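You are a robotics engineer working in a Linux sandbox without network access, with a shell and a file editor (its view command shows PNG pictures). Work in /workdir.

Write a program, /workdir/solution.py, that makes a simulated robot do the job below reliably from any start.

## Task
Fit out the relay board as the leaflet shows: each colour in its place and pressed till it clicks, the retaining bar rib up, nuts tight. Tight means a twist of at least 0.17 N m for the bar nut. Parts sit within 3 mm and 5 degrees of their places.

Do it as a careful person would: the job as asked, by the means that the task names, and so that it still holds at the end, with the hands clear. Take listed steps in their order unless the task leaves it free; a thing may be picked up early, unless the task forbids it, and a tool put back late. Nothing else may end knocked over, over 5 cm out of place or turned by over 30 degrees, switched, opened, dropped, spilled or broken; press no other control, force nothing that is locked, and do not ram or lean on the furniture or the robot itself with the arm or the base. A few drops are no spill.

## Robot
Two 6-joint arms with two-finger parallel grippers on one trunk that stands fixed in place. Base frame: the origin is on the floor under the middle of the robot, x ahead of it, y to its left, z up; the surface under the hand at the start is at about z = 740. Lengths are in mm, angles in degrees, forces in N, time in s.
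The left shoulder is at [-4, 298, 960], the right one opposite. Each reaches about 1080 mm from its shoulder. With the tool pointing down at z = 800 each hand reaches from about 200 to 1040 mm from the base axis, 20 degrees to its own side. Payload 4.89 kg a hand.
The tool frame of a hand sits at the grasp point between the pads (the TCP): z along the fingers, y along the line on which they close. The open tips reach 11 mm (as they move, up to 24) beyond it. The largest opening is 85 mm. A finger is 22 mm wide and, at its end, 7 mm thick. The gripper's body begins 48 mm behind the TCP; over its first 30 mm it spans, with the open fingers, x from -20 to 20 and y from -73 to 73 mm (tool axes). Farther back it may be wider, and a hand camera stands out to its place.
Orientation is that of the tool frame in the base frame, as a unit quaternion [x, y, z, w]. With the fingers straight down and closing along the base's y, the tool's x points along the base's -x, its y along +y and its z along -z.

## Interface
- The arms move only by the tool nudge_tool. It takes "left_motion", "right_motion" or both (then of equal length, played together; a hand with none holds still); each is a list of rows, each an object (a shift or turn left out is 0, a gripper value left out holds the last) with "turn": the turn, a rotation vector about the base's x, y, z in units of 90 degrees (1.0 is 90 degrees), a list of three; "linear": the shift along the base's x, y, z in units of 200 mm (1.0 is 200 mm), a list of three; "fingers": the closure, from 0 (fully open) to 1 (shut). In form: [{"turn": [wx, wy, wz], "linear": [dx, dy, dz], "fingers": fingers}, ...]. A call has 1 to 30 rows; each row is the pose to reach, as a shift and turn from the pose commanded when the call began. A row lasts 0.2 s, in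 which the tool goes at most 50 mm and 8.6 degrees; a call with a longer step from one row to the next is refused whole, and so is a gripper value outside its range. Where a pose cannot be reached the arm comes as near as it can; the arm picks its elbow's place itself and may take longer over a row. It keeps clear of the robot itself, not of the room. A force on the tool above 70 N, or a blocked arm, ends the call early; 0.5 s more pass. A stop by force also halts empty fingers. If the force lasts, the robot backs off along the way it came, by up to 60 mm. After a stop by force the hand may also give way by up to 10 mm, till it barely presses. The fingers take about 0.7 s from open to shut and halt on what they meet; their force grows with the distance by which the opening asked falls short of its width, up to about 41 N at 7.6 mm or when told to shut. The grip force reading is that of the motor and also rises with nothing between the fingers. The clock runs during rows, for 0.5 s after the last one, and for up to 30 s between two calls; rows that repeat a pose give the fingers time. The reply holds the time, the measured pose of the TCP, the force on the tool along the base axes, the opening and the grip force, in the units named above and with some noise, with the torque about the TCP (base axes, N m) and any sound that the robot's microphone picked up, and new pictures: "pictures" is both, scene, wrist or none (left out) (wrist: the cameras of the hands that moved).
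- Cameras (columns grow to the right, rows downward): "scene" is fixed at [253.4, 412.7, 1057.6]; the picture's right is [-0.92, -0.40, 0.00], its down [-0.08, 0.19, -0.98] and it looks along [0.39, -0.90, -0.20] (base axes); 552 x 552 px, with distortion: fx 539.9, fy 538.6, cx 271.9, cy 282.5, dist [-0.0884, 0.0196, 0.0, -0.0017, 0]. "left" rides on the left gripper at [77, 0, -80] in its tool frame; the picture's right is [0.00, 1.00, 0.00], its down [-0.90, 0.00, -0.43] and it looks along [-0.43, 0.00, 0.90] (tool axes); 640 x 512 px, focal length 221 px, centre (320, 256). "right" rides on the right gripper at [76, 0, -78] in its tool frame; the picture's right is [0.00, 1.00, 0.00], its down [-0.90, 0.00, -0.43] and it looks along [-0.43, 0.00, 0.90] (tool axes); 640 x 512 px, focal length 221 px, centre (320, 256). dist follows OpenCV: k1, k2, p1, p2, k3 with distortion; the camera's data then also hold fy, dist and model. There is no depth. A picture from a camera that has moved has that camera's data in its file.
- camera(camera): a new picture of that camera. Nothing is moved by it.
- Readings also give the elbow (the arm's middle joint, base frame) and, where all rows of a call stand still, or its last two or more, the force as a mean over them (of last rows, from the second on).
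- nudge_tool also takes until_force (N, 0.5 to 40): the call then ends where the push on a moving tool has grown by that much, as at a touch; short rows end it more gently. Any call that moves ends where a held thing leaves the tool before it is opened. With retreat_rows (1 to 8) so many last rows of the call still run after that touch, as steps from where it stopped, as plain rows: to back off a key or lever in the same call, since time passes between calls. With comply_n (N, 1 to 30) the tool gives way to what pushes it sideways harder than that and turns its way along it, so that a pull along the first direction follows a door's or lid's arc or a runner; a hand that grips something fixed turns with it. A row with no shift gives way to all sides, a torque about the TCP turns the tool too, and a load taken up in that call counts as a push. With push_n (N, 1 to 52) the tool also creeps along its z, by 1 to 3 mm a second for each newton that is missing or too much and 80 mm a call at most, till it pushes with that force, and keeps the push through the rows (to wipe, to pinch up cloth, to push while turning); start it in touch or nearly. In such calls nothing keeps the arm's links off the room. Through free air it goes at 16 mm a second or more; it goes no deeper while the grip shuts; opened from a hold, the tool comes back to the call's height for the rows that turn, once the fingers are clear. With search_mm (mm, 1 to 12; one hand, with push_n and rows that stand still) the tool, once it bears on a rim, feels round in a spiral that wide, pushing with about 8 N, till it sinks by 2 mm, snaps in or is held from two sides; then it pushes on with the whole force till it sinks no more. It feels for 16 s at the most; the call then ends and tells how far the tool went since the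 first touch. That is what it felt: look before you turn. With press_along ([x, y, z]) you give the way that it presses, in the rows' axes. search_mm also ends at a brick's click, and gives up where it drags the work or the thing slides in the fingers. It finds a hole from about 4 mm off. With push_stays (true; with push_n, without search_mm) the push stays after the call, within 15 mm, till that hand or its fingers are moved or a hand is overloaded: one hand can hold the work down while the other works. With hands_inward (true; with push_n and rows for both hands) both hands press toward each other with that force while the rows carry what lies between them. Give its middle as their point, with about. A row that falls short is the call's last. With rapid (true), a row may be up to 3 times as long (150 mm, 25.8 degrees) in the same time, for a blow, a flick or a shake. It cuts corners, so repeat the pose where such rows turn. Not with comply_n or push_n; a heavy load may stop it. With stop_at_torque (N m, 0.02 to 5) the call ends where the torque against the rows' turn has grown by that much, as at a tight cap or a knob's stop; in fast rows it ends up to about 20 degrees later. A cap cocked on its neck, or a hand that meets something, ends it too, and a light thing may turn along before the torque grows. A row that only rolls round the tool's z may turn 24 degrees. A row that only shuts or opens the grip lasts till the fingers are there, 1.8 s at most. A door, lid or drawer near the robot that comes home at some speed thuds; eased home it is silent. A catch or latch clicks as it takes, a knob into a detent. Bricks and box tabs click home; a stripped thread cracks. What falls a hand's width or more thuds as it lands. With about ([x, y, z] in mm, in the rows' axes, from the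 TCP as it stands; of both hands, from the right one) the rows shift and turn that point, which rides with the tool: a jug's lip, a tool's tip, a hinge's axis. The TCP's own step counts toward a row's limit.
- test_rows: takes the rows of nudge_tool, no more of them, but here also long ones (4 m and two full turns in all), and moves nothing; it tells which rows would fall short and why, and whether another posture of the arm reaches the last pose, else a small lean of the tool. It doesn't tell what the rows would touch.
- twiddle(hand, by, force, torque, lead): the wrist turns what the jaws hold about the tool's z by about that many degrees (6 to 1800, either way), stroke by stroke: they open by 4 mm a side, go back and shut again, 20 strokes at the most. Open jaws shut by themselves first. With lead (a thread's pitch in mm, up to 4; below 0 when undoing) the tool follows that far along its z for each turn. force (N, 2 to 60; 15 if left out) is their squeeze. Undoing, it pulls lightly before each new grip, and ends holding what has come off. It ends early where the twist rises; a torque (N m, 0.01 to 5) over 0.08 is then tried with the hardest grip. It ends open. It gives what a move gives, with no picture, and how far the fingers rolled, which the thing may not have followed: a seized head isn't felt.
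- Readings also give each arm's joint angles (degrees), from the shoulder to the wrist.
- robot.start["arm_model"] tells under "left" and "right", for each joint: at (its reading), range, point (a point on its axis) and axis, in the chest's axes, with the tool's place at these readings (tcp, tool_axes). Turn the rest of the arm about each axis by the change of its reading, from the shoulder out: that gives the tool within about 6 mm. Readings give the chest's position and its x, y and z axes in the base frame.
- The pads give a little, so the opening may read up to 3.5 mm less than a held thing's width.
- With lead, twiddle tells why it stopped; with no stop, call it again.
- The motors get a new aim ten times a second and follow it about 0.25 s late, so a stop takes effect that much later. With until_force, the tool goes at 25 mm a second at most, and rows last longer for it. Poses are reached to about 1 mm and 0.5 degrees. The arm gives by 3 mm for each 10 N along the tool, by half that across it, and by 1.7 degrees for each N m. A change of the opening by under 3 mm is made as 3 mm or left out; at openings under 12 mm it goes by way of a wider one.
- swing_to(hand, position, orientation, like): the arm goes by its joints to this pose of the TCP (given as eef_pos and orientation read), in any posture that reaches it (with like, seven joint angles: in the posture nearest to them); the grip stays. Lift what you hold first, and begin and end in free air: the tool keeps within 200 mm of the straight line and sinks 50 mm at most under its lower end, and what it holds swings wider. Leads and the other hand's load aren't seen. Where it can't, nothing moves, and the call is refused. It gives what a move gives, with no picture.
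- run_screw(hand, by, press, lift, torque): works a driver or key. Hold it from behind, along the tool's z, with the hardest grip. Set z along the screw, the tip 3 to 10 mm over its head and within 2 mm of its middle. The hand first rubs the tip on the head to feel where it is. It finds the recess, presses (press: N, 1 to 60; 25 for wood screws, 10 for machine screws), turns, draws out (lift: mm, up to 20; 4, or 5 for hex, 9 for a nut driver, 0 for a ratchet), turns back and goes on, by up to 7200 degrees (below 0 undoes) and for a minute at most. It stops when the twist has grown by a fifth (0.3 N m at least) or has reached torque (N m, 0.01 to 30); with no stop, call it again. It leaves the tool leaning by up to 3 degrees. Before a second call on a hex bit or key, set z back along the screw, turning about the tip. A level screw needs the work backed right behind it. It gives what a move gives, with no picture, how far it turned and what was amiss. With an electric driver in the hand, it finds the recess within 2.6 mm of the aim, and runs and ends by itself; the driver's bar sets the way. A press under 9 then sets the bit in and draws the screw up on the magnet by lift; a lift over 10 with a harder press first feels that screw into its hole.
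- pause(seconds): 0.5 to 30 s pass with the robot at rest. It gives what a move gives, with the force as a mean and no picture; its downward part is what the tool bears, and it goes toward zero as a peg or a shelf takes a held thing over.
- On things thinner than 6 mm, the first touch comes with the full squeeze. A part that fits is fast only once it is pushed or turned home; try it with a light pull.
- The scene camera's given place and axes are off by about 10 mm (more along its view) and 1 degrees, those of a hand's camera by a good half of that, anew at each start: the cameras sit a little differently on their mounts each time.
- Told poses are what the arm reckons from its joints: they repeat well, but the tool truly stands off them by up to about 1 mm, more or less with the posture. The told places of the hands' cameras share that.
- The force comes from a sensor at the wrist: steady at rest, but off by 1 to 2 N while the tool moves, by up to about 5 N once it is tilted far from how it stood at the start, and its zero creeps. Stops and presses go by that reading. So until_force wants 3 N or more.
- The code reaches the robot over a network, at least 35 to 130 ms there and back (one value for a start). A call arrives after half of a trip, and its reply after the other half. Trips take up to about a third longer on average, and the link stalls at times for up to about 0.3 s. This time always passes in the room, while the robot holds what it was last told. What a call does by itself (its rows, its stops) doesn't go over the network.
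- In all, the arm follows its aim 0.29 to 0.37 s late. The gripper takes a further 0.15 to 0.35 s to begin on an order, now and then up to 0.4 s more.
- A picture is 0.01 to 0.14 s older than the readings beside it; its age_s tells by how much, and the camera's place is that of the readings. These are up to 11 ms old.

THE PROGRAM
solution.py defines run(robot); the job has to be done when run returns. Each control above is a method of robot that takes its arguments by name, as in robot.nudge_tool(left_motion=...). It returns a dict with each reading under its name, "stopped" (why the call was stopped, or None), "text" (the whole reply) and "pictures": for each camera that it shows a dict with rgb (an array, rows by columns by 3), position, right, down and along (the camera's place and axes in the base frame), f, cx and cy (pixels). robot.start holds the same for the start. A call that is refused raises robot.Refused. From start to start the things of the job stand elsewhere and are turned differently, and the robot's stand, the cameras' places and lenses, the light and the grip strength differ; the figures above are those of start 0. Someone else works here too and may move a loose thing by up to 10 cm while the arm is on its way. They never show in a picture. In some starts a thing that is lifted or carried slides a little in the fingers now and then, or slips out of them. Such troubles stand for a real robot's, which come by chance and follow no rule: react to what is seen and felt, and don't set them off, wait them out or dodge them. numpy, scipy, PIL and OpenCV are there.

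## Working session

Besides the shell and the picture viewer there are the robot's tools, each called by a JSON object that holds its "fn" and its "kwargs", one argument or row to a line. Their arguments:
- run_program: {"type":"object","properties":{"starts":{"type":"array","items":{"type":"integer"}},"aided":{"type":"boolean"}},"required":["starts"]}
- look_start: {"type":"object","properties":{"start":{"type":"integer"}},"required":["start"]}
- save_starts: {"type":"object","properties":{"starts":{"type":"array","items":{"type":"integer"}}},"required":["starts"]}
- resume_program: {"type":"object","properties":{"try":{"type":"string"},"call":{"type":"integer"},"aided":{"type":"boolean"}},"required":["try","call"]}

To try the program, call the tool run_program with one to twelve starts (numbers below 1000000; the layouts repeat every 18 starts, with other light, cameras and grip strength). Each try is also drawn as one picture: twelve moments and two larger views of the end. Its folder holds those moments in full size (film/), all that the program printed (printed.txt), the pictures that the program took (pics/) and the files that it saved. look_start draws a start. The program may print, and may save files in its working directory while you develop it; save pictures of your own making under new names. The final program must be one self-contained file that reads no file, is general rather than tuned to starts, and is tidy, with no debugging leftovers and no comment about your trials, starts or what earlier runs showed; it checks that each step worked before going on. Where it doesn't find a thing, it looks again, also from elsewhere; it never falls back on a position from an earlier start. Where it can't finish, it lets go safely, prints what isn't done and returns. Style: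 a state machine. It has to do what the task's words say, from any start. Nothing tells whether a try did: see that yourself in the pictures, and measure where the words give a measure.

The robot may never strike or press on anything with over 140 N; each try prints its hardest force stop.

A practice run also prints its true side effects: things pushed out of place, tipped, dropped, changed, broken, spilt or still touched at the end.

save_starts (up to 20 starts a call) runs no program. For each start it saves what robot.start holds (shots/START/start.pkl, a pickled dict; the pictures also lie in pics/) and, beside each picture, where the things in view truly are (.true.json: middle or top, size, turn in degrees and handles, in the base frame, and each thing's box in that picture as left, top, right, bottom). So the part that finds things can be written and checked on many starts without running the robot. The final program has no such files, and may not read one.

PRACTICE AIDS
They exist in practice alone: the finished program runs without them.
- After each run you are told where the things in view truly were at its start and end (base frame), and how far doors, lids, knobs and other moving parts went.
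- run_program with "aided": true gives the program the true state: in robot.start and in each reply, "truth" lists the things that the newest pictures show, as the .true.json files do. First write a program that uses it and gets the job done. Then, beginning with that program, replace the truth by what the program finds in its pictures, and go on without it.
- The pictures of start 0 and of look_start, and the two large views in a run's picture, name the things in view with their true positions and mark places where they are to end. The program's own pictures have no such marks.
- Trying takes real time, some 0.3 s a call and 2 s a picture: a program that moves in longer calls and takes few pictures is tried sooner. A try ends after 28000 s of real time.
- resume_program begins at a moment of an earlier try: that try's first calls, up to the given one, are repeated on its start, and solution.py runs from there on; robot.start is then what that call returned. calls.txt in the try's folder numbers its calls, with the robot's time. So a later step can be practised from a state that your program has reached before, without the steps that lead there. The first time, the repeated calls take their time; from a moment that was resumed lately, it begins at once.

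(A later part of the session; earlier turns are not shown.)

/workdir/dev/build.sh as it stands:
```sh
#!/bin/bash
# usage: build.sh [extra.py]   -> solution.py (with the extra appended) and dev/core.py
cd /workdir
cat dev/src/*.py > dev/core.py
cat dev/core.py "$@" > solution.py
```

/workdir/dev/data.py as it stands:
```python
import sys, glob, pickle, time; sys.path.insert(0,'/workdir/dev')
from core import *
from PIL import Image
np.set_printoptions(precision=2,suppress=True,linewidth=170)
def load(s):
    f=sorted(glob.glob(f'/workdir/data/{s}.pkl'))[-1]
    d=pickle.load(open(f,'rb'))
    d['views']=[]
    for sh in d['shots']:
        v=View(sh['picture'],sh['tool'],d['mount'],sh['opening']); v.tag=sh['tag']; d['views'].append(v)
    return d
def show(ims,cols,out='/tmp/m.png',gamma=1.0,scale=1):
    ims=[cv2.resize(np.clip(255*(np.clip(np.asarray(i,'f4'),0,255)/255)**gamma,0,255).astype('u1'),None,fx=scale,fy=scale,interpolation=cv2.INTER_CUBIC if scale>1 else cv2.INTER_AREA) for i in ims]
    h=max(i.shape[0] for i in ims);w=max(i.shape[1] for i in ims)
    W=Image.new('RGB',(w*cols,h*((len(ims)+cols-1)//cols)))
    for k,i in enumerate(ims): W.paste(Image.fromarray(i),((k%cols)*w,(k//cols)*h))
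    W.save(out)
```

{"fn": "run_program", "kwargs": {
  "starts": [0,1,3,4,5,6,8,9,10,11,12,13],
  "aided": true
}}

```text
start 0: the program ran to its end; ended at 85 s after 33 calls; force stops 0; side effects: none; picture: runs/009_start0/film.png
truly, at the start (base frame, mm): retaining bar middle [535.0, -360.0, 761.0], turned -90.0 degrees; pillar middle [488.0, -441.0, 762.0], turned -31.0 degrees; pillar middle [787.0, -343.0, 762.0], turned -14.0 degrees; orange relay middle [567.0, -181.0, 750.0], turned 43.0 degrees; blue relay middle [612.0, -106.0, 750.0], turned -140.0 degrees; blue relay middle [829.0, -233.0, 750.0], turned 47.0 degrees; orange relay middle [485.0, -123.0, 750.0], turned -95.0 degrees; red fuse plug middle [480.0, -373.0, 746.0], turned -13.0 degrees; yellow fuse plug middle [819.0, -399.0, 746.0], turned -30.0 degrees; brown fuse plug middle [739.0, -171.0, 746.0], turned -100.0 degrees; green terminal block middle [608.0, -706.0, 748.0], turned -91.0 degrees; green terminal block middle [634.0, -553.0, 748.0], turned -139.0 degrees; grey terminal block middle [714.0, -521.0, 748.0], turned 95.0 degrees; green terminal block middle [665.0, -604.0, 748.0], turned 54.0 degrees; bar nut middle [787.0, -538.0, 748.0], turned -151.0 degrees; bar nut middle [828.0, -488.0, 748.0], turned -149.0 degrees
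truly, at the end (base frame, mm): retaining bar middle [535.0, -360.0, 761.0], turned -90.0 degrees; pillar middle [488.0, -441.0, 762.0], turned -31.0 degrees; pillar middle [787.0, -343.0, 762.0], turned -14.0 degrees; orange relay middle [567.0, -181.0, 750.0], turned 43.0 degrees; blue relay middle [612.0, -106.0, 750.0], turned -140.0 degrees; blue relay middle [829.0, -233.0, 750.0], turned 47.0 degrees; orange relay middle [485.0, -123.0, 750.0], turned -95.0 degrees; red fuse plug middle [480.0, -373.0, 746.0], turned -13.0 degrees; yellow fuse plug middle [819.0, -399.0, 746.0], turned -30.0 degrees; brown fuse plug middle [739.0, -171.0, 746.0], turned -100.0 degrees; green terminal block middle [608.0, -706.0, 748.0], turned -91.0 degrees; green terminal block middle [634.0, -553.0, 748.0], turned -139.0 degrees; grey terminal block middle [714.0, -521.0, 748.0], turned 95.0 degrees; green terminal block middle [665.0, -604.0, 748.0], turned 54.0 degrees; bar nut middle [787.0, -538.0, 748.0], turned -151.0 degrees; bar nut middle [828.0, -488.0, 748.0], turned -149.0 degrees
right [ 680. -350.  754.] 0.0
[11, 0]
11 [ 687.15 -362.04  738.42] -0.1203784447937228
11 [ 681.29 -372.93  741.6 ]
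0 [ 687.15 -362.04  738.42]
11 [ 691.6  -361.24  742.69]
6 [ 683.16 -361.91  740.1 ]
11 [ 681.55 -349.15  742.95]
0 [ 687.15 -362.04  738.42]
cal [ 84.56  -0.26 -90.62] [-0.28 -0.18 -0.53] [ 679.28 -360.83  751.65] 0.2674549463264077 0.27803587190189205
green terminal block cost 11.25
bar nut cost 10.0
yellow fuse plug cost 7.5
blue relay cost 10.0

start 1: the program ran to its end; ended at 90 s after 33 calls; force stops 0; side effects: none; picture: runs/009_start1/film.png
truly, at the start (base frame, mm): retaining bar middle [577.0, -501.0, 758.0], turned 132.0 degrees; pillar middle [498.0, -713.0, 762.0], turned -132.0 degrees; pillar middle [462.0, -662.0, 762.0], turned -103.0 degrees; orange relay middle [739.0, -264.0, 750.0], turned -3.0 degrees; blue relay middle [729.0, -325.0, 750.0], turned 108.0 degrees; blue relay middle [618.0, -174.0, 750.0], turned 80.0 degrees; orange relay middle [539.0, -97.0, 750.0], turned -11.0 degrees; red fuse plug middle [754.0, -463.0, 746.0], turned 61.0 degrees; yellow fuse plug middle [441.0, -142.0, 746.0], turned -107.0 degrees; brown fuse plug middle [720.0, -150.0, 746.0], turned -10.0 degrees; green terminal block middle [441.0, -569.0, 748.0], turned 39.0 degrees; green terminal block middle [539.0, -688.0, 748.0], turned -90.0 degrees; grey terminal block middle [665.0, -651.0, 748.0], turned 135.0 degrees; green terminal block middle [428.0, -470.0, 748.0], turned 98.0 degrees; bar nut middle [720.0, -729.0, 748.0], turned 164.0 degrees; bar nut middle [737.0, -656.0, 748.0], turned -83.0 degrees
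truly, at the end (base frame, mm): retaining bar middle [577.0, -501.0, 758.0], turned 132.0 degrees; pillar middle [498.0, -713.0, 762.0], turned -132.0 degrees; pillar middle [462.0, -662.0, 762.0], turned -103.0 degrees; orange relay middle [739.0, -264.0, 750.0], turned -3.0 degrees; blue relay middle [729.0, -325.0, 750.0], turned 108.0 degrees; blue relay middle [618.0, -174.0, 750.0], turned 80.0 degrees; orange relay middle [539.0, -97.0, 750.0], turned -11.0 degrees; red fuse plug middle [754.0, -463.0, 746.0], turned 61.0 degrees; yellow fuse plug middle [441.0, -142.0, 746.0], turned -107.0 degrees; brown fuse plug middle [720.0, -150.0, 746.0], turned -10.0 degrees; green terminal block middle [441.0, -569.0, 748.0], turned 39.0 degrees; green terminal block middle [539.0, -688.0, 748.0], turned -90.0 degrees; grey terminal block middle [665.0, -651.0, 748.0], turned 135.0 degrees; green terminal block middle [428.0, -470.0, 748.0], turned 98.0 degrees; bar nut middle [720.0, -729.0, 748.0], turned 164.0 degrees; bar nut middle [737.0, -656.0, 748.0], turned -83.0 degrees
right [ 630. -360.  754.] 0.0
[11, 0]
11 [ 636.51 -362.86  742.46] 0.16326109933716892
11 [ 630.11 -370.73  745.63]
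9 [ 623.04 -363.76  742.5 ]
11 [ 639.18 -362.43  746.37]
7 [ 632.94 -362.07  744.14]
9 [ 632.86 -351.91  746.42]
7 [ 626.73 -355.07  745.77]
cal [ 84.17   0.78 -89.25] [-0.27 -0.24 -0.18] [ 629.71 -360.92  752.38] 0.257763901838608 0.29542220080062975
pillar cost 3.75
bar nut cost 25.0

start 3: the program ran to its end; ended at 87 s after 33 calls; force stops 0; side effects: none; picture: runs/009_start3/film.png
truly, at the start (base frame, mm): retaining bar middle [448.0, -393.0, 747.0], turned 83.0 degrees; pillar middle [534.0, -227.0, 762.0], turned 150.0 degrees; pillar middle [504.0, -575.0, 762.0], turned 132.0 degrees; orange relay middle [569.0, -104.0, 750.0], turned 39.0 degrees; blue relay middle [742.0, -332.0, 750.0], turned -159.0 degrees; blue relay middle [715.0, -144.0, 750.0], turned -106.0 degrees; orange relay middle [614.0, 22.0, 750.0], turned 165.0 degrees; red fuse plug middle [642.0, -42.0, 746.0], turned -125.0 degrees; yellow fuse plug middle [529.0, -395.0, 746.0], turned 172.0 degrees; brown fuse plug middle [776.0, -267.0, 746.0], turned 2.0 degrees; green terminal block middle [635.0, -494.0, 748.0], turned 156.0 degrees; green terminal block middle [634.0, -600.0, 748.0], turned 0.0 degrees; grey terminal block middle [650.0, -553.0, 748.0], turned -13.0 degrees; green terminal block middle [727.0, -434.0, 748.0], turned -141.0 degrees; bar nut middle [705.0, -583.0, 748.0], turned -79.0 degrees; bar nut middle [783.0, -422.0, 748.0], turned 171.0 degrees
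truly, at the end (base frame, mm): retaining bar middle [448.0, -393.0, 747.0], turned 83.0 degrees; pillar middle [534.0, -227.0, 762.0], turned 150.0 degrees; pillar middle [504.0, -575.0, 762.0], turned 132.0 degrees; orange relay middle [569.0, -104.0, 750.0], turned 39.0 degrees; blue relay middle [742.0, -332.0, 750.0], turned -159.0 degrees; blue relay middle [715.0, -144.0, 750.0], turned -106.0 degrees; orange relay middle [614.0, 22.0, 750.0], turned 165.0 degrees; red fuse plug middle [642.0, -42.0, 746.0], turned -125.0 degrees; yellow fuse plug middle [529.0, -395.0, 746.0], turned 172.0 degrees; brown fuse plug middle [776.0, -267.0, 746.0], turned 2.0 degrees; green terminal block middle [635.0, -494.0, 748.0], turned 156.0 degrees; green terminal block middle [634.0, -600.0, 748.0], turned 0.0 degrees; grey terminal block middle [650.0, -553.0, 748.0], turned -13.0 degrees; green terminal block middle [727.0, -434.0, 748.0], turned -141.0 degrees; bar nut middle [705.0, -583.0, 748.0], turned -79.0 degrees; bar nut middle [783.0, -422.0, 748.0], turned 171.0 degrees
right [ 630. -315.  754.] 0.0
[10, 4]
10 [ 628.32 -315.87  753.55] -0.015590759004359543
9 [ 626.01 -308.31  752.48]
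9 [ 629.94 -306.14  753.18]
11 [ 626.9  -314.64  753.19]
7 [ 629.04 -315.46  757.61]
9 [ 633.66 -314.96  754.32]
5 [ 634.55 -310.14  756.09]
cal [ 73.41   1.09 -77.76] [-0.76  0.31 -0.98] [ 630.31 -310.74  751.74] 0.6979911314204874 0.32712219341732407
bar nut cost 3.75

start 4: the program ran to its end; ended at 91 s after 33 calls; force stops 0; side effects: none; picture: runs/009_start4/film.png
truly, at the start (base frame, mm): retaining bar middle [485.0, -310.0, 761.0], turned -90.0 degrees; pillar middle [431.0, -321.0, 762.0], turned -95.0 degrees; pillar middle [528.0, -494.0, 762.0], turned -88.0 degrees; orange relay middle [527.0, -395.0, 750.0], turned -168.0 degrees; blue relay middle [761.0, -174.0, 750.0], turned -92.0 degrees; blue relay middle [747.0, -108.0, 750.0], turned 19.0 degrees; orange relay middle [490.0, -84.0, 750.0], turned 43.0 degrees; red fuse plug middle [428.0, -510.0, 746.0], turned 106.0 degrees; yellow fuse plug middle [502.0, 9.0, 746.0], turned -14.0 degrees; brown fuse plug middle [512.0, -144.0, 746.0], turned -131.0 degrees; green terminal block middle [414.0, -281.0, 748.0], turned 18.0 degrees; green terminal block middle [696.0, -563.0, 748.0], turned -120.0 degrees; grey terminal block middle [775.0, -338.0, 748.0], turned 70.0 degrees; green terminal block middle [572.0, -640.0, 748.0], turned -109.0 degrees; bar nut middle [574.0, -536.0, 748.0], turned -94.0 degrees; bar nut middle [620.0, -625.0, 748.0], turned 35.0 degrees
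truly, at the end (base frame, mm): retaining bar middle [485.0, -310.0, 761.0], turned -90.0 degrees; pillar middle [431.0, -321.0, 762.0], turned -95.0 degrees; pillar middle [528.0, -494.0, 762.0], turned -88.0 degrees; orange relay middle [527.0, -395.0, 750.0], turned -168.0 degrees; blue relay middle [761.0, -174.0, 750.0], turned -92.0 degrees; blue relay middle [747.0, -108.0, 750.0], turned 19.0 degrees; orange relay middle [490.0, -84.0, 750.0], turned 43.0 degrees; red fuse plug middle [428.0, -510.0, 746.0], turned 106.0 degrees; yellow fuse plug middle [502.0, 9.0, 746.0], turned -14.0 degrees; brown fuse plug middle [512.0, -144.0, 746.0], turned -131.0 degrees; green terminal block middle [414.0, -281.0, 748.0], turned 18.0 degrees; green terminal block middle [696.0, -563.0, 748.0], turned -120.0 degrees; grey terminal block middle [775.0, -338.0, 748.0], turned 70.0 degrees; green terminal block middle [572.0, -640.0, 748.0], turned -109.0 degrees; bar nut middle [574.0, -536.0, 748.0], turned -94.0 degrees; bar nut middle [620.0, -625.0, 748.0], turned 35.0 degrees
right [ 630. -310.  754.] 0.0
[11, 0]
11 [ 631.14 -309.56  752.02] 0.1328871512416879
10 [ 632.49 -311.06  752.06]
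8 [ 630.8  -312.76  750.72]
11 [ 630.93 -309.2   752.22]
6 [ 631.25 -309.88  753.88]
10 [ 628.8  -310.71  753.48]
6 [ 628.29 -311.3   752.74]
cal [ 77.09  -1.33 -80.2 ] [ 0.11  0.1  -0.52] [ 630.46 -310.95  751.95] 0.4589911336687004 0.3113546686520863
bar nut cost 7.5

start 5: the program ran to its end; ended at 89 s after 33 calls; force stops 0; side effects: none; picture: runs/009_start5/film.png
truly, at the start (base frame, mm): retaining bar middle [700.0, -293.0, 756.0], turned 100.0 degrees; pillar middle [690.0, -501.0, 762.0], turned -36.0 degrees; pillar middle [882.0, -521.0, 762.0], turned -169.0 degrees; orange relay middle [733.0, -133.0, 750.0], turned 46.0 degrees; blue relay middle [629.0, -203.0, 750.0], turned 118.0 degrees; blue relay middle [1030.0, -28.0, 750.0], turned -104.0 degrees; orange relay middle [785.0, -32.0, 750.0], turned 40.0 degrees; red fuse plug middle [874.0, -97.0, 746.0], turned -107.0 degrees; yellow fuse plug middle [654.0, -78.0, 746.0], turned -90.0 degrees; brown fuse plug middle [830.0, -159.0, 746.0], turned -19.0 degrees; green terminal block middle [750.0, -597.0, 748.0], turned 91.0 degrees; green terminal block middle [778.0, -665.0, 748.0], turned 61.0 degrees; grey terminal block middle [929.0, -574.0, 748.0], turned -21.0 degrees; green terminal block middle [921.0, -380.0, 748.0], turned -2.0 degrees; bar nut middle [674.0, -445.0, 748.0], turned 70.0 degrees; bar nut middle [703.0, -589.0, 748.0], turned -80.0 degrees
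truly, at the end (base frame, mm): retaining bar middle [700.0, -293.0, 756.0], turned 100.0 degrees; pillar middle [690.0, -501.0, 762.0], turned -36.0 degrees; pillar middle [882.0, -521.0, 762.0], turned -169.0 degrees; orange relay middle [733.0, -133.0, 750.0], turned 46.0 degrees; blue relay middle [629.0, -203.0, 750.0], turned 118.0 degrees; blue relay middle [1030.0, -28.0, 750.0], turned -104.0 degrees; orange relay middle [785.0, -32.0, 750.0], turned 40.0 degrees; red fuse plug middle [874.0, -97.0, 746.0], turned -107.0 degrees; yellow fuse plug middle [654.0, -78.0, 746.0], turned -90.0 degrees; brown fuse plug middle [830.0, -159.0, 746.0], turned -19.0 degrees; green terminal block middle [750.0, -597.0, 748.0], turned 91.0 degrees; green terminal block middle [778.0, -665.0, 748.0], turned 61.0 degrees; grey terminal block middle [929.0, -574.0, 748.0], turned -21.0 degrees; green terminal block middle [921.0, -380.0, 748.0], turned -2.0 degrees; bar nut middle [674.0, -445.0, 748.0], turned 70.0 degrees; bar nut middle [703.0, -589.0, 748.0], turned -80.0 degrees
right [ 835. -310.  754.] 0.0
[11, 0]
11 [ 825.01 -311.26  765.56] 0.005734689791872432
10 [ 828.96 -300.06  761.79]
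8 [ 835.2  -306.98  763.56]
11 [ 819.28 -310.65  762.19]
board cost 10.0
10 [ 827.28 -311.12  766.64]
9 [ 828.4  -321.25  763.86]
5 [ 833.76 -314.59  766.7 ]
cal [ 68.03  -0.41 -65.48] [-0.15  0.68 -0.91] [ 830.63 -310.55  750.11] 0.8293592776127995 0.408834703016538
survey cost 10.0
green terminal block cost 15.0
grey terminal block cost 10.0
blue relay cost 30.0

start 6: the program ran to its end; ended at 88 s after 33 calls; force stops 0; side effects: none; picture: runs/009_start6/film.png
truly, at the start (base frame, mm): retaining bar middle [513.0, -391.0, 753.0], turned -92.0 degrees; pillar middle [818.0, -235.0, 762.0], turned 48.0 degrees; pillar middle [727.0, -538.0, 762.0], turned 154.0 degrees; orange relay middle [504.0, -155.0, 750.0], turned -81.0 degrees; blue relay middle [786.0, -368.0, 750.0], turned -27.0 degrees; blue relay middle [551.0, -66.0, 750.0], turned 28.0 degrees; orange relay middle [745.0, -143.0, 750.0], turned -164.0 degrees; red fuse plug middle [659.0, -137.0, 746.0], turned 28.0 degrees; yellow fuse plug middle [742.0, -38.0, 746.0], turned 129.0 degrees; brown fuse plug middle [562.0, -136.0, 746.0], turned -54.0 degrees; green terminal block middle [790.0, -431.0, 748.0], turned -45.0 degrees; green terminal block middle [647.0, -612.0, 748.0], turned 170.0 degrees; grey terminal block middle [719.0, -579.0, 748.0], turned -84.0 degrees; green terminal block middle [580.0, -490.0, 748.0], turned 138.0 degrees; bar nut middle [821.0, -186.0, 748.0], turned -164.0 degrees; bar nut middle [583.0, -387.0, 748.0], turned -107.0 degrees
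truly, at the end (base frame, mm): retaining bar middle [513.0, -391.0, 753.0], turned -92.0 degrees; pillar middle [818.0, -235.0, 762.0], turned 48.0 degrees; pillar middle [727.0, -538.0, 762.0], turned 154.0 degrees; orange relay middle [504.0, -155.0, 750.0], turned -81.0 degrees; blue relay middle [786.0, -368.0, 750.0], turned -27.0 degrees; blue relay middle [551.0, -66.0, 750.0], turned 28.0 degrees; orange relay middle [745.0, -143.0, 750.0], turned -164.0 degrees; red fuse plug middle [659.0, -137.0, 746.0], turned 28.0 degrees; yellow fuse plug middle [742.0, -38.0, 746.0], turned 129.0 degrees; brown fuse plug middle [562.0, -136.0, 746.0], turned -54.0 degrees; green terminal block middle [790.0, -431.0, 748.0], turned -45.0 degrees; green terminal block middle [647.0, -612.0, 748.0], turned 170.0 degrees; grey terminal block middle [719.0, -579.0, 748.0], turned -84.0 degrees; green terminal block middle [580.0, -490.0, 748.0], turned 138.0 degrees; bar nut middle [821.0, -186.0, 748.0], turned -164.0 degrees; bar nut middle [583.0, -387.0, 748.0], turned -107.0 degrees
right [ 680. -310.  754.] 0.0
[10, 0]
10 [ 679.32 -309.34  750.84] -0.6023473317341319
10 [ 681.03 -310.58  750.42]
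8 [ 680.5  -311.19  750.91]
11 [ 679.36 -309.63  751.15]
6 [ 679.49 -310.09  753.93]
9 [ 678.54 -311.63  752.67]
6 [ 678.93 -311.89  752.37]
cal [ 76.23   1.7  -80.61] [ 0.79 -0.14 -0.59] [ 679.77 -310.82  751.74] -0.02571790161185177 0.31398276265508684
green terminal block cost 3.75

start 8: the program ran to its end; ended at 90 s after 33 calls; force stops 0; side effects: none; picture: runs/009_start8/film.png
truly, at the start (base frame, mm): retaining bar middle [532.0, -88.0, 747.0], turned 84.0 degrees; pillar middle [649.0, -555.0, 762.0], turned -30.0 degrees; pillar middle [450.0, -593.0, 762.0], turned 36.0 degrees; orange relay middle [431.0, -198.0, 750.0], turned -174.0 degrees; blue relay middle [460.0, 0.0, 750.0], turned -73.0 degrees; blue relay middle [655.0, -102.0, 750.0], turned -9.0 degrees; orange relay middle [733.0, -325.0, 750.0], turned 38.0 degrees; red fuse plug middle [530.0, -267.0, 746.0], turned -145.0 degrees; yellow fuse plug middle [663.0, -158.0, 746.0], turned 176.0 degrees; brown fuse plug middle [443.0, -454.0, 746.0], turned 156.0 degrees; green terminal block middle [529.0, -521.0, 748.0], turned -152.0 degrees; green terminal block middle [539.0, -377.0, 748.0], turned 177.0 degrees; grey terminal block middle [665.0, -464.0, 748.0], turned 135.0 degrees; green terminal block middle [520.0, -422.0, 748.0], turned 9.0 degrees; bar nut middle [465.0, -248.0, 748.0], turned 78.0 degrees; bar nut middle [769.0, -248.0, 748.0], turned -50.0 degrees
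truly, at the end (base frame, mm): retaining bar middle [532.0, -88.0, 747.0], turned 84.0 degrees; pillar middle [649.0, -555.0, 762.0], turned -30.0 degrees; pillar middle [450.0, -593.0, 762.0], turned 36.0 degrees; orange relay middle [431.0, -198.0, 750.0], turned -174.0 degrees; blue relay middle [460.0, 0.0, 750.0], turned -73.0 degrees; blue relay middle [655.0, -102.0, 750.0], turned -9.0 degrees; orange relay middle [733.0, -325.0, 750.0], turned 38.0 degrees; red fuse plug middle [530.0, -267.0, 746.0], turned -145.0 degrees; yellow fuse plug middle [663.0, -158.0, 746.0], turned 176.0 degrees; brown fuse plug middle [443.0, -454.0, 746.0], turned 156.0 degrees; green terminal block middle [529.0, -521.0, 748.0], turned -152.0 degrees; green terminal block middle [539.0, -377.0, 748.0], turned 177.0 degrees; grey terminal block middle [665.0, -464.0, 748.0], turned 135.0 degrees; green terminal block middle [520.0, -422.0, 748.0], turned 9.0 degrees; bar nut middle [465.0, -248.0, 748.0], turned 78.0 degrees; bar nut middle [769.0, -248.0, 748.0], turned -50.0 degrees
right [ 630. -310.  754.] 0.0
[9, 0]
9 [ 624.63 -313.89  757.87] 0.05593905971711596
9 [ 625.88 -303.98  755.22]
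7 [ 632.15 -304.02  758.27]
11 [ 622.5  -314.06  756.16]
7 [ 627.13 -313.56  761.64]
9 [ 632.31 -319.05  757.66]
6 [ 636.13 -312.26  758.87]
cal [ 71.69   3.9  -73.68] [ 0.23  0.07 -0.08] [ 630.2  -310.45  752.22] 0.018276105765198326 0.32508098357149606

start 9: the program ran to its end; ended at 97 s after 35 calls; force stops 0; side effects: none; picture: runs/009_start9/film.png
truly, at the start (base frame, mm): retaining bar middle [599.0, -453.0, 753.0], turned -2.0 degrees; pillar middle [791.0, -600.0, 762.0], turned -160.0 degrees; pillar middle [763.0, -285.0, 762.0], turned 17.0 degrees; orange relay middle [855.0, -17.0, 750.0], turned 4.0 degrees; blue relay middle [670.0, -9.0, 750.0], turned 28.0 degrees; blue relay middle [703.0, -81.0, 750.0], turned 158.0 degrees; orange relay middle [528.0, -297.0, 750.0], turned -115.0 degrees; red fuse plug middle [575.0, -70.0, 746.0], turned -128.0 degrees; yellow fuse plug middle [576.0, 12.0, 746.0], turned 115.0 degrees; brown fuse plug middle [509.0, -7.0, 746.0], turned 72.0 degrees; green terminal block middle [638.0, -538.0, 748.0], turned -96.0 degrees; green terminal block middle [547.0, -687.0, 748.0], turned 70.0 degrees; grey terminal block middle [484.0, -116.0, 748.0], turned -36.0 degrees; green terminal block middle [474.0, -546.0, 748.0], turned -55.0 degrees; bar nut middle [747.0, -513.0, 748.0], turned 160.0 degrees; bar nut middle [757.0, -558.0, 748.0], turned 93.0 degrees
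truly, at the end (base frame, mm): retaining bar middle [599.0, -453.0, 753.0], turned -2.0 degrees; pillar middle [791.0, -600.0, 762.0], turned -160.0 degrees; pillar middle [763.0, -285.0, 762.0], turned 17.0 degrees; orange relay middle [855.0, -17.0, 750.0], turned 4.0 degrees; blue relay middle [670.0, -9.0, 750.0], turned 28.0 degrees; blue relay middle [703.0, -81.0, 750.0], turned 158.0 degrees; orange relay middle [528.0, -297.0, 750.0], turned -115.0 degrees; red fuse plug middle [575.0, -70.0, 746.0], turned -128.0 degrees; yellow fuse plug middle [576.0, 12.0, 746.0], turned 115.0 degrees; brown fuse plug middle [509.0, -7.0, 746.0], turned 72.0 degrees; green terminal block middle [638.0, -538.0, 748.0], turned -96.0 degrees; green terminal block middle [547.0, -687.0, 748.0], turned 70.0 degrees; grey terminal block middle [484.0, -116.0, 748.0], turned -36.0 degrees; green terminal block middle [474.0, -546.0, 748.0], turned -55.0 degrees; bar nut middle [747.0, -513.0, 748.0], turned 160.0 degrees; bar nut middle [757.0, -558.0, 748.0], turned 93.0 degrees
right [ 630. -310.  754.] 0.0
[11, 0]
11 [ 634.9  -310.73  749.29] -0.07580526848700397
10 [ 632.43 -315.66  750.33]
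10 [ 627.96 -315.01  747.91]
11 [ 635.1  -310.26  751.  ]
6 [ 633.9  -310.96  749.97]
9 [ 630.14 -306.88  751.96]
8 [ 626.73 -308.56  750.06]
cal [ 79.87  -1.19 -82.6 ] [-0.07  0.18 -0.66] [ 630.46 -311.3   751.49] 0.4625789665249051 0.3231254299960824
green terminal block cost 15.0
pillar cost 3.75
orange relay cost 45.0

start 10: the program ran to its end; ended at 86 s after 33 calls; force stops 0; side effects: none; picture: runs/009_start10/film.png
truly, at the start (base frame, mm): retaining bar middle [585.0, -360.0, 761.0], turned -90.0 degrees; pillar middle [621.0, -249.0, 762.0], turned -108.0 degrees; pillar middle [757.0, -571.0, 762.0], turned -134.0 degrees; orange relay middle [905.0, -15.0, 750.0], turned -17.0 degrees; blue relay middle [662.0, -175.0, 750.0], turned 36.0 degrees; blue relay middle [776.0, -129.0, 750.0], turned -30.0 degrees; orange relay middle [833.0, -67.0, 750.0], turned -75.0 degrees; red fuse plug middle [852.0, -476.0, 746.0], turned -175.0 degrees; yellow fuse plug middle [550.0, -187.0, 746.0], turned 177.0 degrees; brown fuse plug middle [622.0, -115.0, 746.0], turned -56.0 degrees; green terminal block middle [613.0, -594.0, 748.0], turned -87.0 degrees; green terminal block middle [840.0, -575.0, 748.0], turned 69.0 degrees; grey terminal block middle [529.0, -397.0, 748.0], turned -76.0 degrees; green terminal block middle [539.0, -575.0, 748.0], turned 104.0 degrees; bar nut middle [894.0, -623.0, 748.0], turned -121.0 degrees; bar nut middle [605.0, -526.0, 748.0], turned -119.0 degrees
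truly, at the end (base frame, mm): retaining bar middle [585.0, -360.0, 761.0], turned -90.0 degrees; pillar middle [621.0, -249.0, 762.0], turned -108.0 degrees; pillar middle [757.0, -571.0, 762.0], turned -134.0 degrees; orange relay middle [905.0, -15.0, 750.0], turned -17.0 degrees; blue relay middle [662.0, -175.0, 750.0], turned 36.0 degrees; blue relay middle [776.0, -129.0, 750.0], turned -30.0 degrees; orange relay middle [833.0, -67.0, 750.0], turned -75.0 degrees; red fuse plug middle [852.0, -476.0, 746.0], turned -175.0 degrees; yellow fuse plug middle [550.0, -187.0, 746.0], turned 177.0 degrees; brown fuse plug middle [622.0, -115.0, 746.0], turned -56.0 degrees; green terminal block middle [613.0, -594.0, 748.0], turned -87.0 degrees; green terminal block middle [840.0, -575.0, 748.0], turned 69.0 degrees; grey terminal block middle [529.0, -397.0, 748.0], turned -76.0 degrees; green terminal block middle [539.0, -575.0, 748.0], turned 104.0 degrees; bar nut middle [894.0, -623.0, 748.0], turned -121.0 degrees; bar nut middle [605.0, -526.0, 748.0], turned -119.0 degrees
right [ 730. -360.  754.] -5.0
[11, 0]
11 [ 731.02 -357.41  746.75] 0.0793963541979525
10 [ 735.35 -361.06  747.05]
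9 [ 733.57 -364.25  746.02]
11 [ 732.29 -356.48  746.94]
7 [ 729.55 -356.85  749.88]
10 [ 726.44 -358.82  748.21]
7 [ 726.88 -363.33  747.34]
cal [ 74.7   -8.41 -84.45] [-0.72  0.37 -1.06] [ 730.78 -360.71  751.16] 0.8518647826162881 0.3399282335464022
bar nut cost 7.5
orange relay cost 20.0

start 11: the program ran to its end; ended at 96 s after 34 calls; force stops 0; side effects: none; picture: runs/009_start11/film.png
truly, at the start (base frame, mm): retaining bar middle [497.0, -244.0, 759.0], turned 39.0 degrees; pillar middle [511.0, -590.0, 762.0], turned -66.0 degrees; pillar middle [721.0, -386.0, 762.0], turned 141.0 degrees; orange relay middle [822.0, -12.0, 750.0], turned 11.0 degrees; blue relay middle [707.0, -65.0, 750.0], turned 144.0 degrees; blue relay middle [546.0, -43.0, 750.0], turned 16.0 degrees; orange relay middle [649.0, -155.0, 750.0], turned -58.0 degrees; red fuse plug middle [775.0, -388.0, 746.0], turned -111.0 degrees; yellow fuse plug middle [444.0, -95.0, 746.0], turned 43.0 degrees; brown fuse plug middle [469.0, -23.0, 746.0], turned -5.0 degrees; green terminal block middle [579.0, -621.0, 748.0], turned 56.0 degrees; green terminal block middle [582.0, -459.0, 748.0], turned 20.0 degrees; grey terminal block middle [455.0, -423.0, 748.0], turned -133.0 degrees; green terminal block middle [710.0, -528.0, 748.0], turned -177.0 degrees; bar nut middle [642.0, -563.0, 748.0], turned 61.0 degrees; bar nut middle [517.0, -489.0, 748.0], turned -83.0 degrees
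truly, at the end (base frame, mm): retaining bar middle [497.0, -244.0, 759.0], turned 39.0 degrees; pillar middle [511.0, -590.0, 762.0], turned -66.0 degrees; pillar middle [721.0, -386.0, 762.0], turned 141.0 degrees; orange relay middle [822.0, -12.0, 750.0], turned 11.0 degrees; blue relay middle [707.0, -65.0, 750.0], turned 144.0 degrees; blue relay middle [546.0, -43.0, 750.0], turned 16.0 degrees; orange relay middle [649.0, -155.0, 750.0], turned -58.0 degrees; red fuse plug middle [775.0, -388.0, 746.0], turned -111.0 degrees; yellow fuse plug middle [444.0, -95.0, 746.0], turned 43.0 degrees; brown fuse plug middle [469.0, -23.0, 746.0], turned -5.0 degrees; green terminal block middle [579.0, -621.0, 748.0], turned 56.0 degrees; green terminal block middle [582.0, -459.0, 748.0], turned 20.0 degrees; grey terminal block middle [455.0, -423.0, 748.0], turned -133.0 degrees; green terminal block middle [710.0, -528.0, 748.0], turned -177.0 degrees; bar nut middle [642.0, -563.0, 748.0], turned 61.0 degrees; bar nut middle [517.0, -489.0, 748.0], turned -83.0 degrees
right [ 630. -305.  754.] 0.0
[10, 0]
10 [ 632.41 -306.48  747.17] -0.34140954388006206
11 [ 635.39 -313.9   748.18]
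8 [ 631.16 -315.67  746.77]
11 [ 634.01 -306.39  748.57]
7 [ 630.4  -306.04  748.66]
9 [ 626.39 -307.08  749.93]
6 [ 625.17 -311.8   748.33]
cal [ 78.31  -4.39 -85.68] [ 0.32  0.19 -1.21] [ 630.27 -310.91  752.73] 0.7733679469985882 0.30308334398984016
red fuse plug cost 3.75
orange relay cost 30.0

start 12: the program ran to its end; ended at 90 s after 33 calls; force stops 0; side effects: none; picture: runs/009_start12/film.png
truly, at the start (base frame, mm): retaining bar middle [485.0, -310.0, 761.0], turned -90.0 degrees; pillar middle [618.0, -607.0, 762.0], turned 156.0 degrees; pillar middle [732.0, -368.0, 762.0], turned 68.0 degrees; orange relay middle [732.0, -311.0, 750.0], turned -61.0 degrees; blue relay middle [519.0, -74.0, 750.0], turned 91.0 degrees; blue relay middle [438.0, -87.0, 750.0], turned 86.0 degrees; orange relay middle [703.0, -83.0, 750.0], turned 168.0 degrees; red fuse plug middle [612.0, -98.0, 746.0], turned 78.0 degrees; yellow fuse plug middle [434.0, -274.0, 746.0], turned -158.0 degrees; brown fuse plug middle [512.0, 7.0, 746.0], turned -165.0 degrees; green terminal block middle [564.0, -490.0, 748.0], turned -123.0 degrees; green terminal block middle [805.0, -465.0, 748.0], turned -80.0 degrees; grey terminal block middle [433.0, -227.0, 748.0], turned -88.0 degrees; green terminal block middle [502.0, -588.0, 748.0], turned 178.0 degrees; bar nut middle [554.0, -157.0, 748.0], turned -78.0 degrees; bar nut middle [655.0, -498.0, 748.0], turned -123.0 degrees
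truly, at the end (base frame, mm): retaining bar middle [485.0, -310.0, 761.0], turned -90.0 degrees; pillar middle [618.0, -607.0, 762.0], turned 156.0 degrees; pillar middle [732.0, -368.0, 762.0], turned 68.0 degrees; orange relay middle [732.0, -311.0, 750.0], turned -61.0 degrees; blue relay middle [519.0, -74.0, 750.0], turned 91.0 degrees; blue relay middle [438.0, -87.0, 750.0], turned 86.0 degrees; orange relay middle [703.0, -83.0, 750.0], turned 168.0 degrees; red fuse plug middle [612.0, -98.0, 746.0], turned 78.0 degrees; yellow fuse plug middle [434.0, -274.0, 746.0], turned -158.0 degrees; brown fuse plug middle [512.0, 7.0, 746.0], turned -165.0 degrees; green terminal block middle [564.0, -490.0, 748.0], turned -123.0 degrees; green terminal block middle [805.0, -465.0, 748.0], turned -80.0 degrees; grey terminal block middle [433.0, -227.0, 748.0], turned -88.0 degrees; green terminal block middle [502.0, -588.0, 748.0], turned 178.0 degrees; bar nut middle [554.0, -157.0, 748.0], turned -78.0 degrees; bar nut middle [655.0, -498.0, 748.0], turned -123.0 degrees
right [ 630. -325.  754.] 0.0
[10, 0]
10 [ 629.18 -312.02  771.26] 0.4862150723272351
9 [ 628.29 -303.58  769.35]
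8 [ 630.05 -310.09  770.17]
11 [ 621.79 -311.37  768.99]
8 [ 635.46 -311.57  771.63]
9 [ 628.76 -318.94  771.78]
5 [ 630.5  -310.54  772.07]
cal [ 73.42  -1.   -62.27] [-0.23  0.74 -0.4 ] [ 629.75 -310.76  752.36] 0.7332072726975597 0.34828395190891115

start 13: the program ran to its end; ended at 88 s after 33 calls; force stops 0; side effects: none; picture: runs/009_start13/film.png
truly, at the start (base frame, mm): retaining bar middle [585.0, -310.0, 761.0], turned -90.0 degrees; pillar middle [525.0, -371.0, 762.0], turned 88.0 degrees; pillar middle [701.0, -560.0, 762.0], turned -176.0 degrees; orange relay middle [771.0, -143.0, 750.0], turned 163.0 degrees; blue relay middle [611.0, -49.0, 750.0], turned 64.0 degrees; blue relay middle [611.0, -127.0, 750.0], turned 119.0 degrees; orange relay middle [525.0, -155.0, 750.0], turned -152.0 degrees; red fuse plug middle [570.0, -477.0, 746.0], turned 158.0 degrees; yellow fuse plug middle [790.0, -80.0, 746.0], turned 13.0 degrees; brown fuse plug middle [722.0, -19.0, 746.0], turned 65.0 degrees; green terminal block middle [646.0, -543.0, 748.0], turned 62.0 degrees; green terminal block middle [624.0, -481.0, 748.0], turned 23.0 degrees; grey terminal block middle [873.0, -237.0, 748.0], turned 11.0 degrees; green terminal block middle [637.0, -202.0, 748.0], turned 78.0 degrees; bar nut middle [590.0, -532.0, 748.0], turned -23.0 degrees; bar nut middle [635.0, -396.0, 748.0], turned -17.0 degrees
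truly, at the end (base frame, mm): retaining bar middle [585.0, -310.0, 761.0], turned -90.0 degrees; pillar middle [525.0, -371.0, 762.0], turned 88.0 degrees; pillar middle [701.0, -560.0, 762.0], turned -176.0 degrees; orange relay middle [771.0, -143.0, 750.0], turned 163.0 degrees; blue relay middle [611.0, -49.0, 750.0], turned 64.0 degrees; blue relay middle [611.0, -127.0, 750.0], turned 119.0 degrees; orange relay middle [525.0, -155.0, 750.0], turned -152.0 degrees; red fuse plug middle [570.0, -477.0, 746.0], turned 158.0 degrees; yellow fuse plug middle [790.0, -80.0, 746.0], turned 13.0 degrees; brown fuse plug middle [722.0, -19.0, 746.0], turned 65.0 degrees; green terminal block middle [646.0, -543.0, 748.0], turned 62.0 degrees; green terminal block middle [624.0, -481.0, 748.0], turned 23.0 degrees; grey terminal block middle [873.0, -237.0, 748.0], turned 11.0 degrees; green terminal block middle [637.0, -202.0, 748.0], turned 78.0 degrees; bar nut middle [590.0, -532.0, 748.0], turned -23.0 degrees; bar nut middle [635.0, -396.0, 748.0], turned -17.0 degrees
right [ 740. -305.  754.] 0.0
[10, 0]
10 [ 735.24 -308.97  755.96] 0.047319030358140425
9 [ 732.62 -312.24  757.27]
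6 [ 727.47 -314.    755.03]
11 [ 732.7  -308.44  756.58]
8 [ 735.01 -308.44  755.55]
9 [ 728.4  -308.07  758.56]
5 [ 725.92 -308.08  757.08]
cal [ 78.37  -2.8  -77.73] [-0.12  0.89 -0.18] [ 730.08 -310.22  752.54] 0.013297153416495143 0.3337809534645544
```

{"fn": "run_program", "kwargs": {
  "starts": [14,16,17],
  "aided": true
}}

```text
start 14: the program ran to its end; ended at 92 s after 33 calls; force stops 0; side effects: none; picture: runs/010_start14/film.png
truly, at the start (base frame, mm): retaining bar middle [447.0, -317.0, 747.0], turned -91.0 degrees; pillar middle [425.0, -710.0, 762.0], turned 78.0 degrees; pillar middle [731.0, -488.0, 762.0], turned -73.0 degrees; orange relay middle [572.0, -102.0, 750.0], turned -10.0 degrees; blue relay middle [476.0, -25.0, 750.0], turned -160.0 degrees; blue relay middle [451.0, -100.0, 750.0], turned 122.0 degrees; orange relay middle [641.0, -195.0, 750.0], turned -64.0 degrees; red fuse plug middle [589.0, -17.0, 746.0], turned -89.0 degrees; yellow fuse plug middle [552.0, -207.0, 746.0], turned -62.0 degrees; brown fuse plug middle [703.0, -165.0, 746.0], turned 172.0 degrees; green terminal block middle [681.0, -644.0, 748.0], turned -137.0 degrees; green terminal block middle [478.0, -575.0, 748.0], turned 70.0 degrees; grey terminal block middle [488.0, -479.0, 748.0], turned 94.0 degrees; green terminal block middle [682.0, -698.0, 748.0], turned -58.0 degrees; bar nut middle [615.0, -533.0, 748.0], turned -63.0 degrees; bar nut middle [750.0, -417.0, 748.0], turned -103.0 degrees
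truly, at the end (base frame, mm): retaining bar middle [447.0, -317.0, 747.0], turned -91.0 degrees; pillar middle [425.0, -710.0, 762.0], turned 78.0 degrees; pillar middle [731.0, -488.0, 762.0], turned -73.0 degrees; orange relay middle [572.0, -102.0, 750.0], turned -10.0 degrees; blue relay middle [476.0, -25.0, 750.0], turned -160.0 degrees; blue relay middle [451.0, -100.0, 750.0], turned 122.0 degrees; orange relay middle [641.0, -195.0, 750.0], turned -64.0 degrees; red fuse plug middle [589.0, -17.0, 746.0], turned -89.0 degrees; yellow fuse plug middle [552.0, -207.0, 746.0], turned -62.0 degrees; brown fuse plug middle [703.0, -165.0, 746.0], turned 172.0 degrees; green terminal block middle [681.0, -644.0, 748.0], turned -137.0 degrees; green terminal block middle [478.0, -575.0, 748.0], turned 70.0 degrees; grey terminal block middle [488.0, -479.0, 748.0], turned 94.0 degrees; green terminal block middle [682.0, -698.0, 748.0], turned -58.0 degrees; bar nut middle [615.0, -533.0, 748.0], turned -63.0 degrees; bar nut middle [750.0, -417.0, 748.0], turned -103.0 degrees
right [ 630. -360.  754.] 0.0
[11, 0]
11 [ 634.97 -359.8   745.38] 0.934976951827583
11 [ 632.85 -366.85  746.75]
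9 [ 626.75 -364.52  744.52]
11 [ 637.04 -359.33  747.72]
7 [ 632.47 -359.14  746.14]
10 [ 629.93 -354.38  748.65]
7 [ 625.73 -357.5   746.17]
cal [ 81.27  -1.89 -86.36] [-0.34 -0.07  0.24] [ 630.14 -360.51  751.69] 0.45162717411158115 0.29902356765927607
green terminal block cost 7.5

start 16: the program ran to its end; ended at 91 s after 33 calls; force stops 0; side effects: none; picture: runs/010_start16/film.png
truly, at the start (base frame, mm): retaining bar middle [565.0, -204.0, 761.0], turned 40.0 degrees; pillar middle [542.0, -434.0, 762.0], turned 94.0 degrees; pillar middle [719.0, -376.0, 762.0], turned 143.0 degrees; orange relay middle [769.0, -430.0, 750.0], turned 8.0 degrees; blue relay middle [591.0, -42.0, 750.0], turned -108.0 degrees; blue relay middle [728.0, -118.0, 750.0], turned 133.0 degrees; orange relay middle [755.0, -5.0, 750.0], turned 108.0 degrees; red fuse plug middle [530.0, -362.0, 746.0], turned -39.0 degrees; yellow fuse plug middle [684.0, -11.0, 746.0], turned 60.0 degrees; brown fuse plug middle [509.0, -75.0, 746.0], turned 144.0 degrees; green terminal block middle [534.0, -516.0, 748.0], turned -2.0 degrees; green terminal block middle [763.0, -376.0, 748.0], turned -52.0 degrees; grey terminal block middle [532.0, -632.0, 748.0], turned 27.0 degrees; green terminal block middle [588.0, -660.0, 748.0], turned 160.0 degrees; bar nut middle [468.0, -497.0, 748.0], turned 110.0 degrees; bar nut middle [634.0, -519.0, 748.0], turned 70.0 degrees
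truly, at the end (base frame, mm): retaining bar middle [565.0, -204.0, 761.0], turned 40.0 degrees; pillar middle [542.0, -434.0, 762.0], turned 94.0 degrees; pillar middle [719.0, -376.0, 762.0], turned 143.0 degrees; orange relay middle [769.0, -430.0, 750.0], turned 8.0 degrees; blue relay middle [591.0, -42.0, 750.0], turned -108.0 degrees; blue relay middle [728.0, -118.0, 750.0], turned 133.0 degrees; orange relay middle [755.0, -5.0, 750.0], turned 108.0 degrees; red fuse plug middle [530.0, -362.0, 746.0], turned -39.0 degrees; yellow fuse plug middle [684.0, -11.0, 746.0], turned 60.0 degrees; brown fuse plug middle [509.0, -75.0, 746.0], turned 144.0 degrees; green terminal block middle [534.0, -516.0, 748.0], turned -2.0 degrees; green terminal block middle [763.0, -376.0, 748.0], turned -52.0 degrees; grey terminal block middle [532.0, -632.0, 748.0], turned 27.0 degrees; green terminal block middle [588.0, -660.0, 748.0], turned 160.0 degrees; bar nut middle [468.0, -497.0, 748.0], turned 110.0 degrees; bar nut middle [634.0, -519.0, 748.0], turned 70.0 degrees
right [ 635. -300.  754.] 0.0
[11, 0]
11 [ 639.01 -309.62  743.22] 0.7419918885738412
11 [ 633.51 -321.12  747.18]
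0 [ 639.01 -309.62  743.22]
11 [ 640.59 -309.96  747.3 ]
6 [ 635.31 -310.07  742.96]
10 [ 629.75 -301.62  748.86]
5 [ 623.4  -306.19  745.97]
cal [ 83.15  -0.67 -88.8 ] [0.42 0.52 0.14] [ 629.96 -311.42  751.81] 0.5808910222755684 0.28895751588183316
green terminal block cost 3.75

start 17: the program ran to its end; ended at 90 s after 33 calls; force stops 0; side effects: none; picture: runs/010_start17/film.png
truly, at the start (base frame, mm): retaining bar middle [512.0, -363.0, 749.0], turned 83.0 degrees; pillar middle [592.0, -204.0, 762.0], turned -54.0 degrees; pillar middle [622.0, -509.0, 762.0], turned 8.0 degrees; orange relay middle [811.0, -399.0, 750.0], turned -166.0 degrees; blue relay middle [714.0, -92.0, 750.0], turned -15.0 degrees; blue relay middle [736.0, -152.0, 750.0], turned 27.0 degrees; orange relay middle [607.0, -100.0, 750.0], turned 75.0 degrees; red fuse plug middle [666.0, -148.0, 746.0], turned 45.0 degrees; yellow fuse plug middle [569.0, -33.0, 746.0], turned 132.0 degrees; brown fuse plug middle [651.0, 40.0, 746.0], turned 32.0 degrees; green terminal block middle [583.0, -367.0, 748.0], turned 42.0 degrees; green terminal block middle [773.0, -496.0, 748.0], turned -113.0 degrees; grey terminal block middle [589.0, -267.0, 748.0], turned -179.0 degrees; green terminal block middle [759.0, -552.0, 748.0], turned 158.0 degrees; bar nut middle [600.0, -584.0, 748.0], turned 34.0 degrees; bar nut middle [782.0, -218.0, 748.0], turned -117.0 degrees
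truly, at the end (base frame, mm): retaining bar middle [512.0, -363.0, 749.0], turned 83.0 degrees; pillar middle [592.0, -204.0, 762.0], turned -54.0 degrees; pillar middle [622.0, -509.0, 762.0], turned 8.0 degrees; orange relay middle [811.0, -399.0, 750.0], turned -166.0 degrees; blue relay middle [714.0, -92.0, 750.0], turned -15.0 degrees; blue relay middle [736.0, -152.0, 750.0], turned 27.0 degrees; orange relay middle [607.0, -100.0, 750.0], turned 75.0 degrees; red fuse plug middle [666.0, -148.0, 746.0], turned 45.0 degrees; yellow fuse plug middle [569.0, -33.0, 746.0], turned 132.0 degrees; brown fuse plug middle [651.0, 40.0, 746.0], turned 32.0 degrees; green terminal block middle [583.0, -367.0, 748.0], turned 42.0 degrees; green terminal block middle [773.0, -496.0, 748.0], turned -113.0 degrees; grey terminal block middle [589.0, -267.0, 748.0], turned -179.0 degrees; green terminal block middle [759.0, -552.0, 748.0], turned 158.0 degrees; bar nut middle [600.0, -584.0, 748.0], turned 34.0 degrees; bar nut middle [782.0, -218.0, 748.0], turned -117.0 degrees
right [ 680. -310.  754.] 0.0
[10, 0]
10 [ 683.   -312.3   760.27] 0.05378554846378816
10 [ 677.41 -310.49  760.93]
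7 [ 675.04 -309.12  760.66]
11 [ 680.07 -312.49  761.23]
7 [ 685.38 -311.81  761.09]
9 [ 682.26 -310.25  762.97]
6 [ 679.46 -305.69  762.52]
cal [ 79.99   3.45 -72.71] [ 0.14 -0.03 -0.04] [ 679.69 -309.48  753.5 ] 0.051281496286178695 0.33174970263553405
```

```bash
cd /workdir; for s in 0 1 3 4 5 6 8 9 10 11 12 13 14 16 17; do cp $(ls -d runs/*_start$s | tail -1)/shots.pkl data/$s.pkl; done; ls data; df -h /workdir | tail -1
```

```text
0.pkl
1.pkl
10.pkl
11.pkl
12.pkl
13.pkl
14.pkl
15.pkl
16.pkl
17.pkl
2.pkl
3.pkl
4.pkl
5.pkl
6.pkl
7.pkl
8.pkl
9.pkl
/dev/vda        252G  2.9G   79G   4% /
```

```bash
cd /workdir
cd dev; cat > t7.py <<'EOF'
from data import *
ims=[]
for s in (1,5,6,7,9,11,15,16,17,3,8,14):
    d=load(s)
    v=[v for v in d['views'] if v.tag=='retaining bar'][0]
    ims.append(v.rgb[::-1,::-1][200:430,170:470])
show(ims,4,gamma=.8,scale=1.5)
EOF
python3 t7.py
```

```text
(no output)
```

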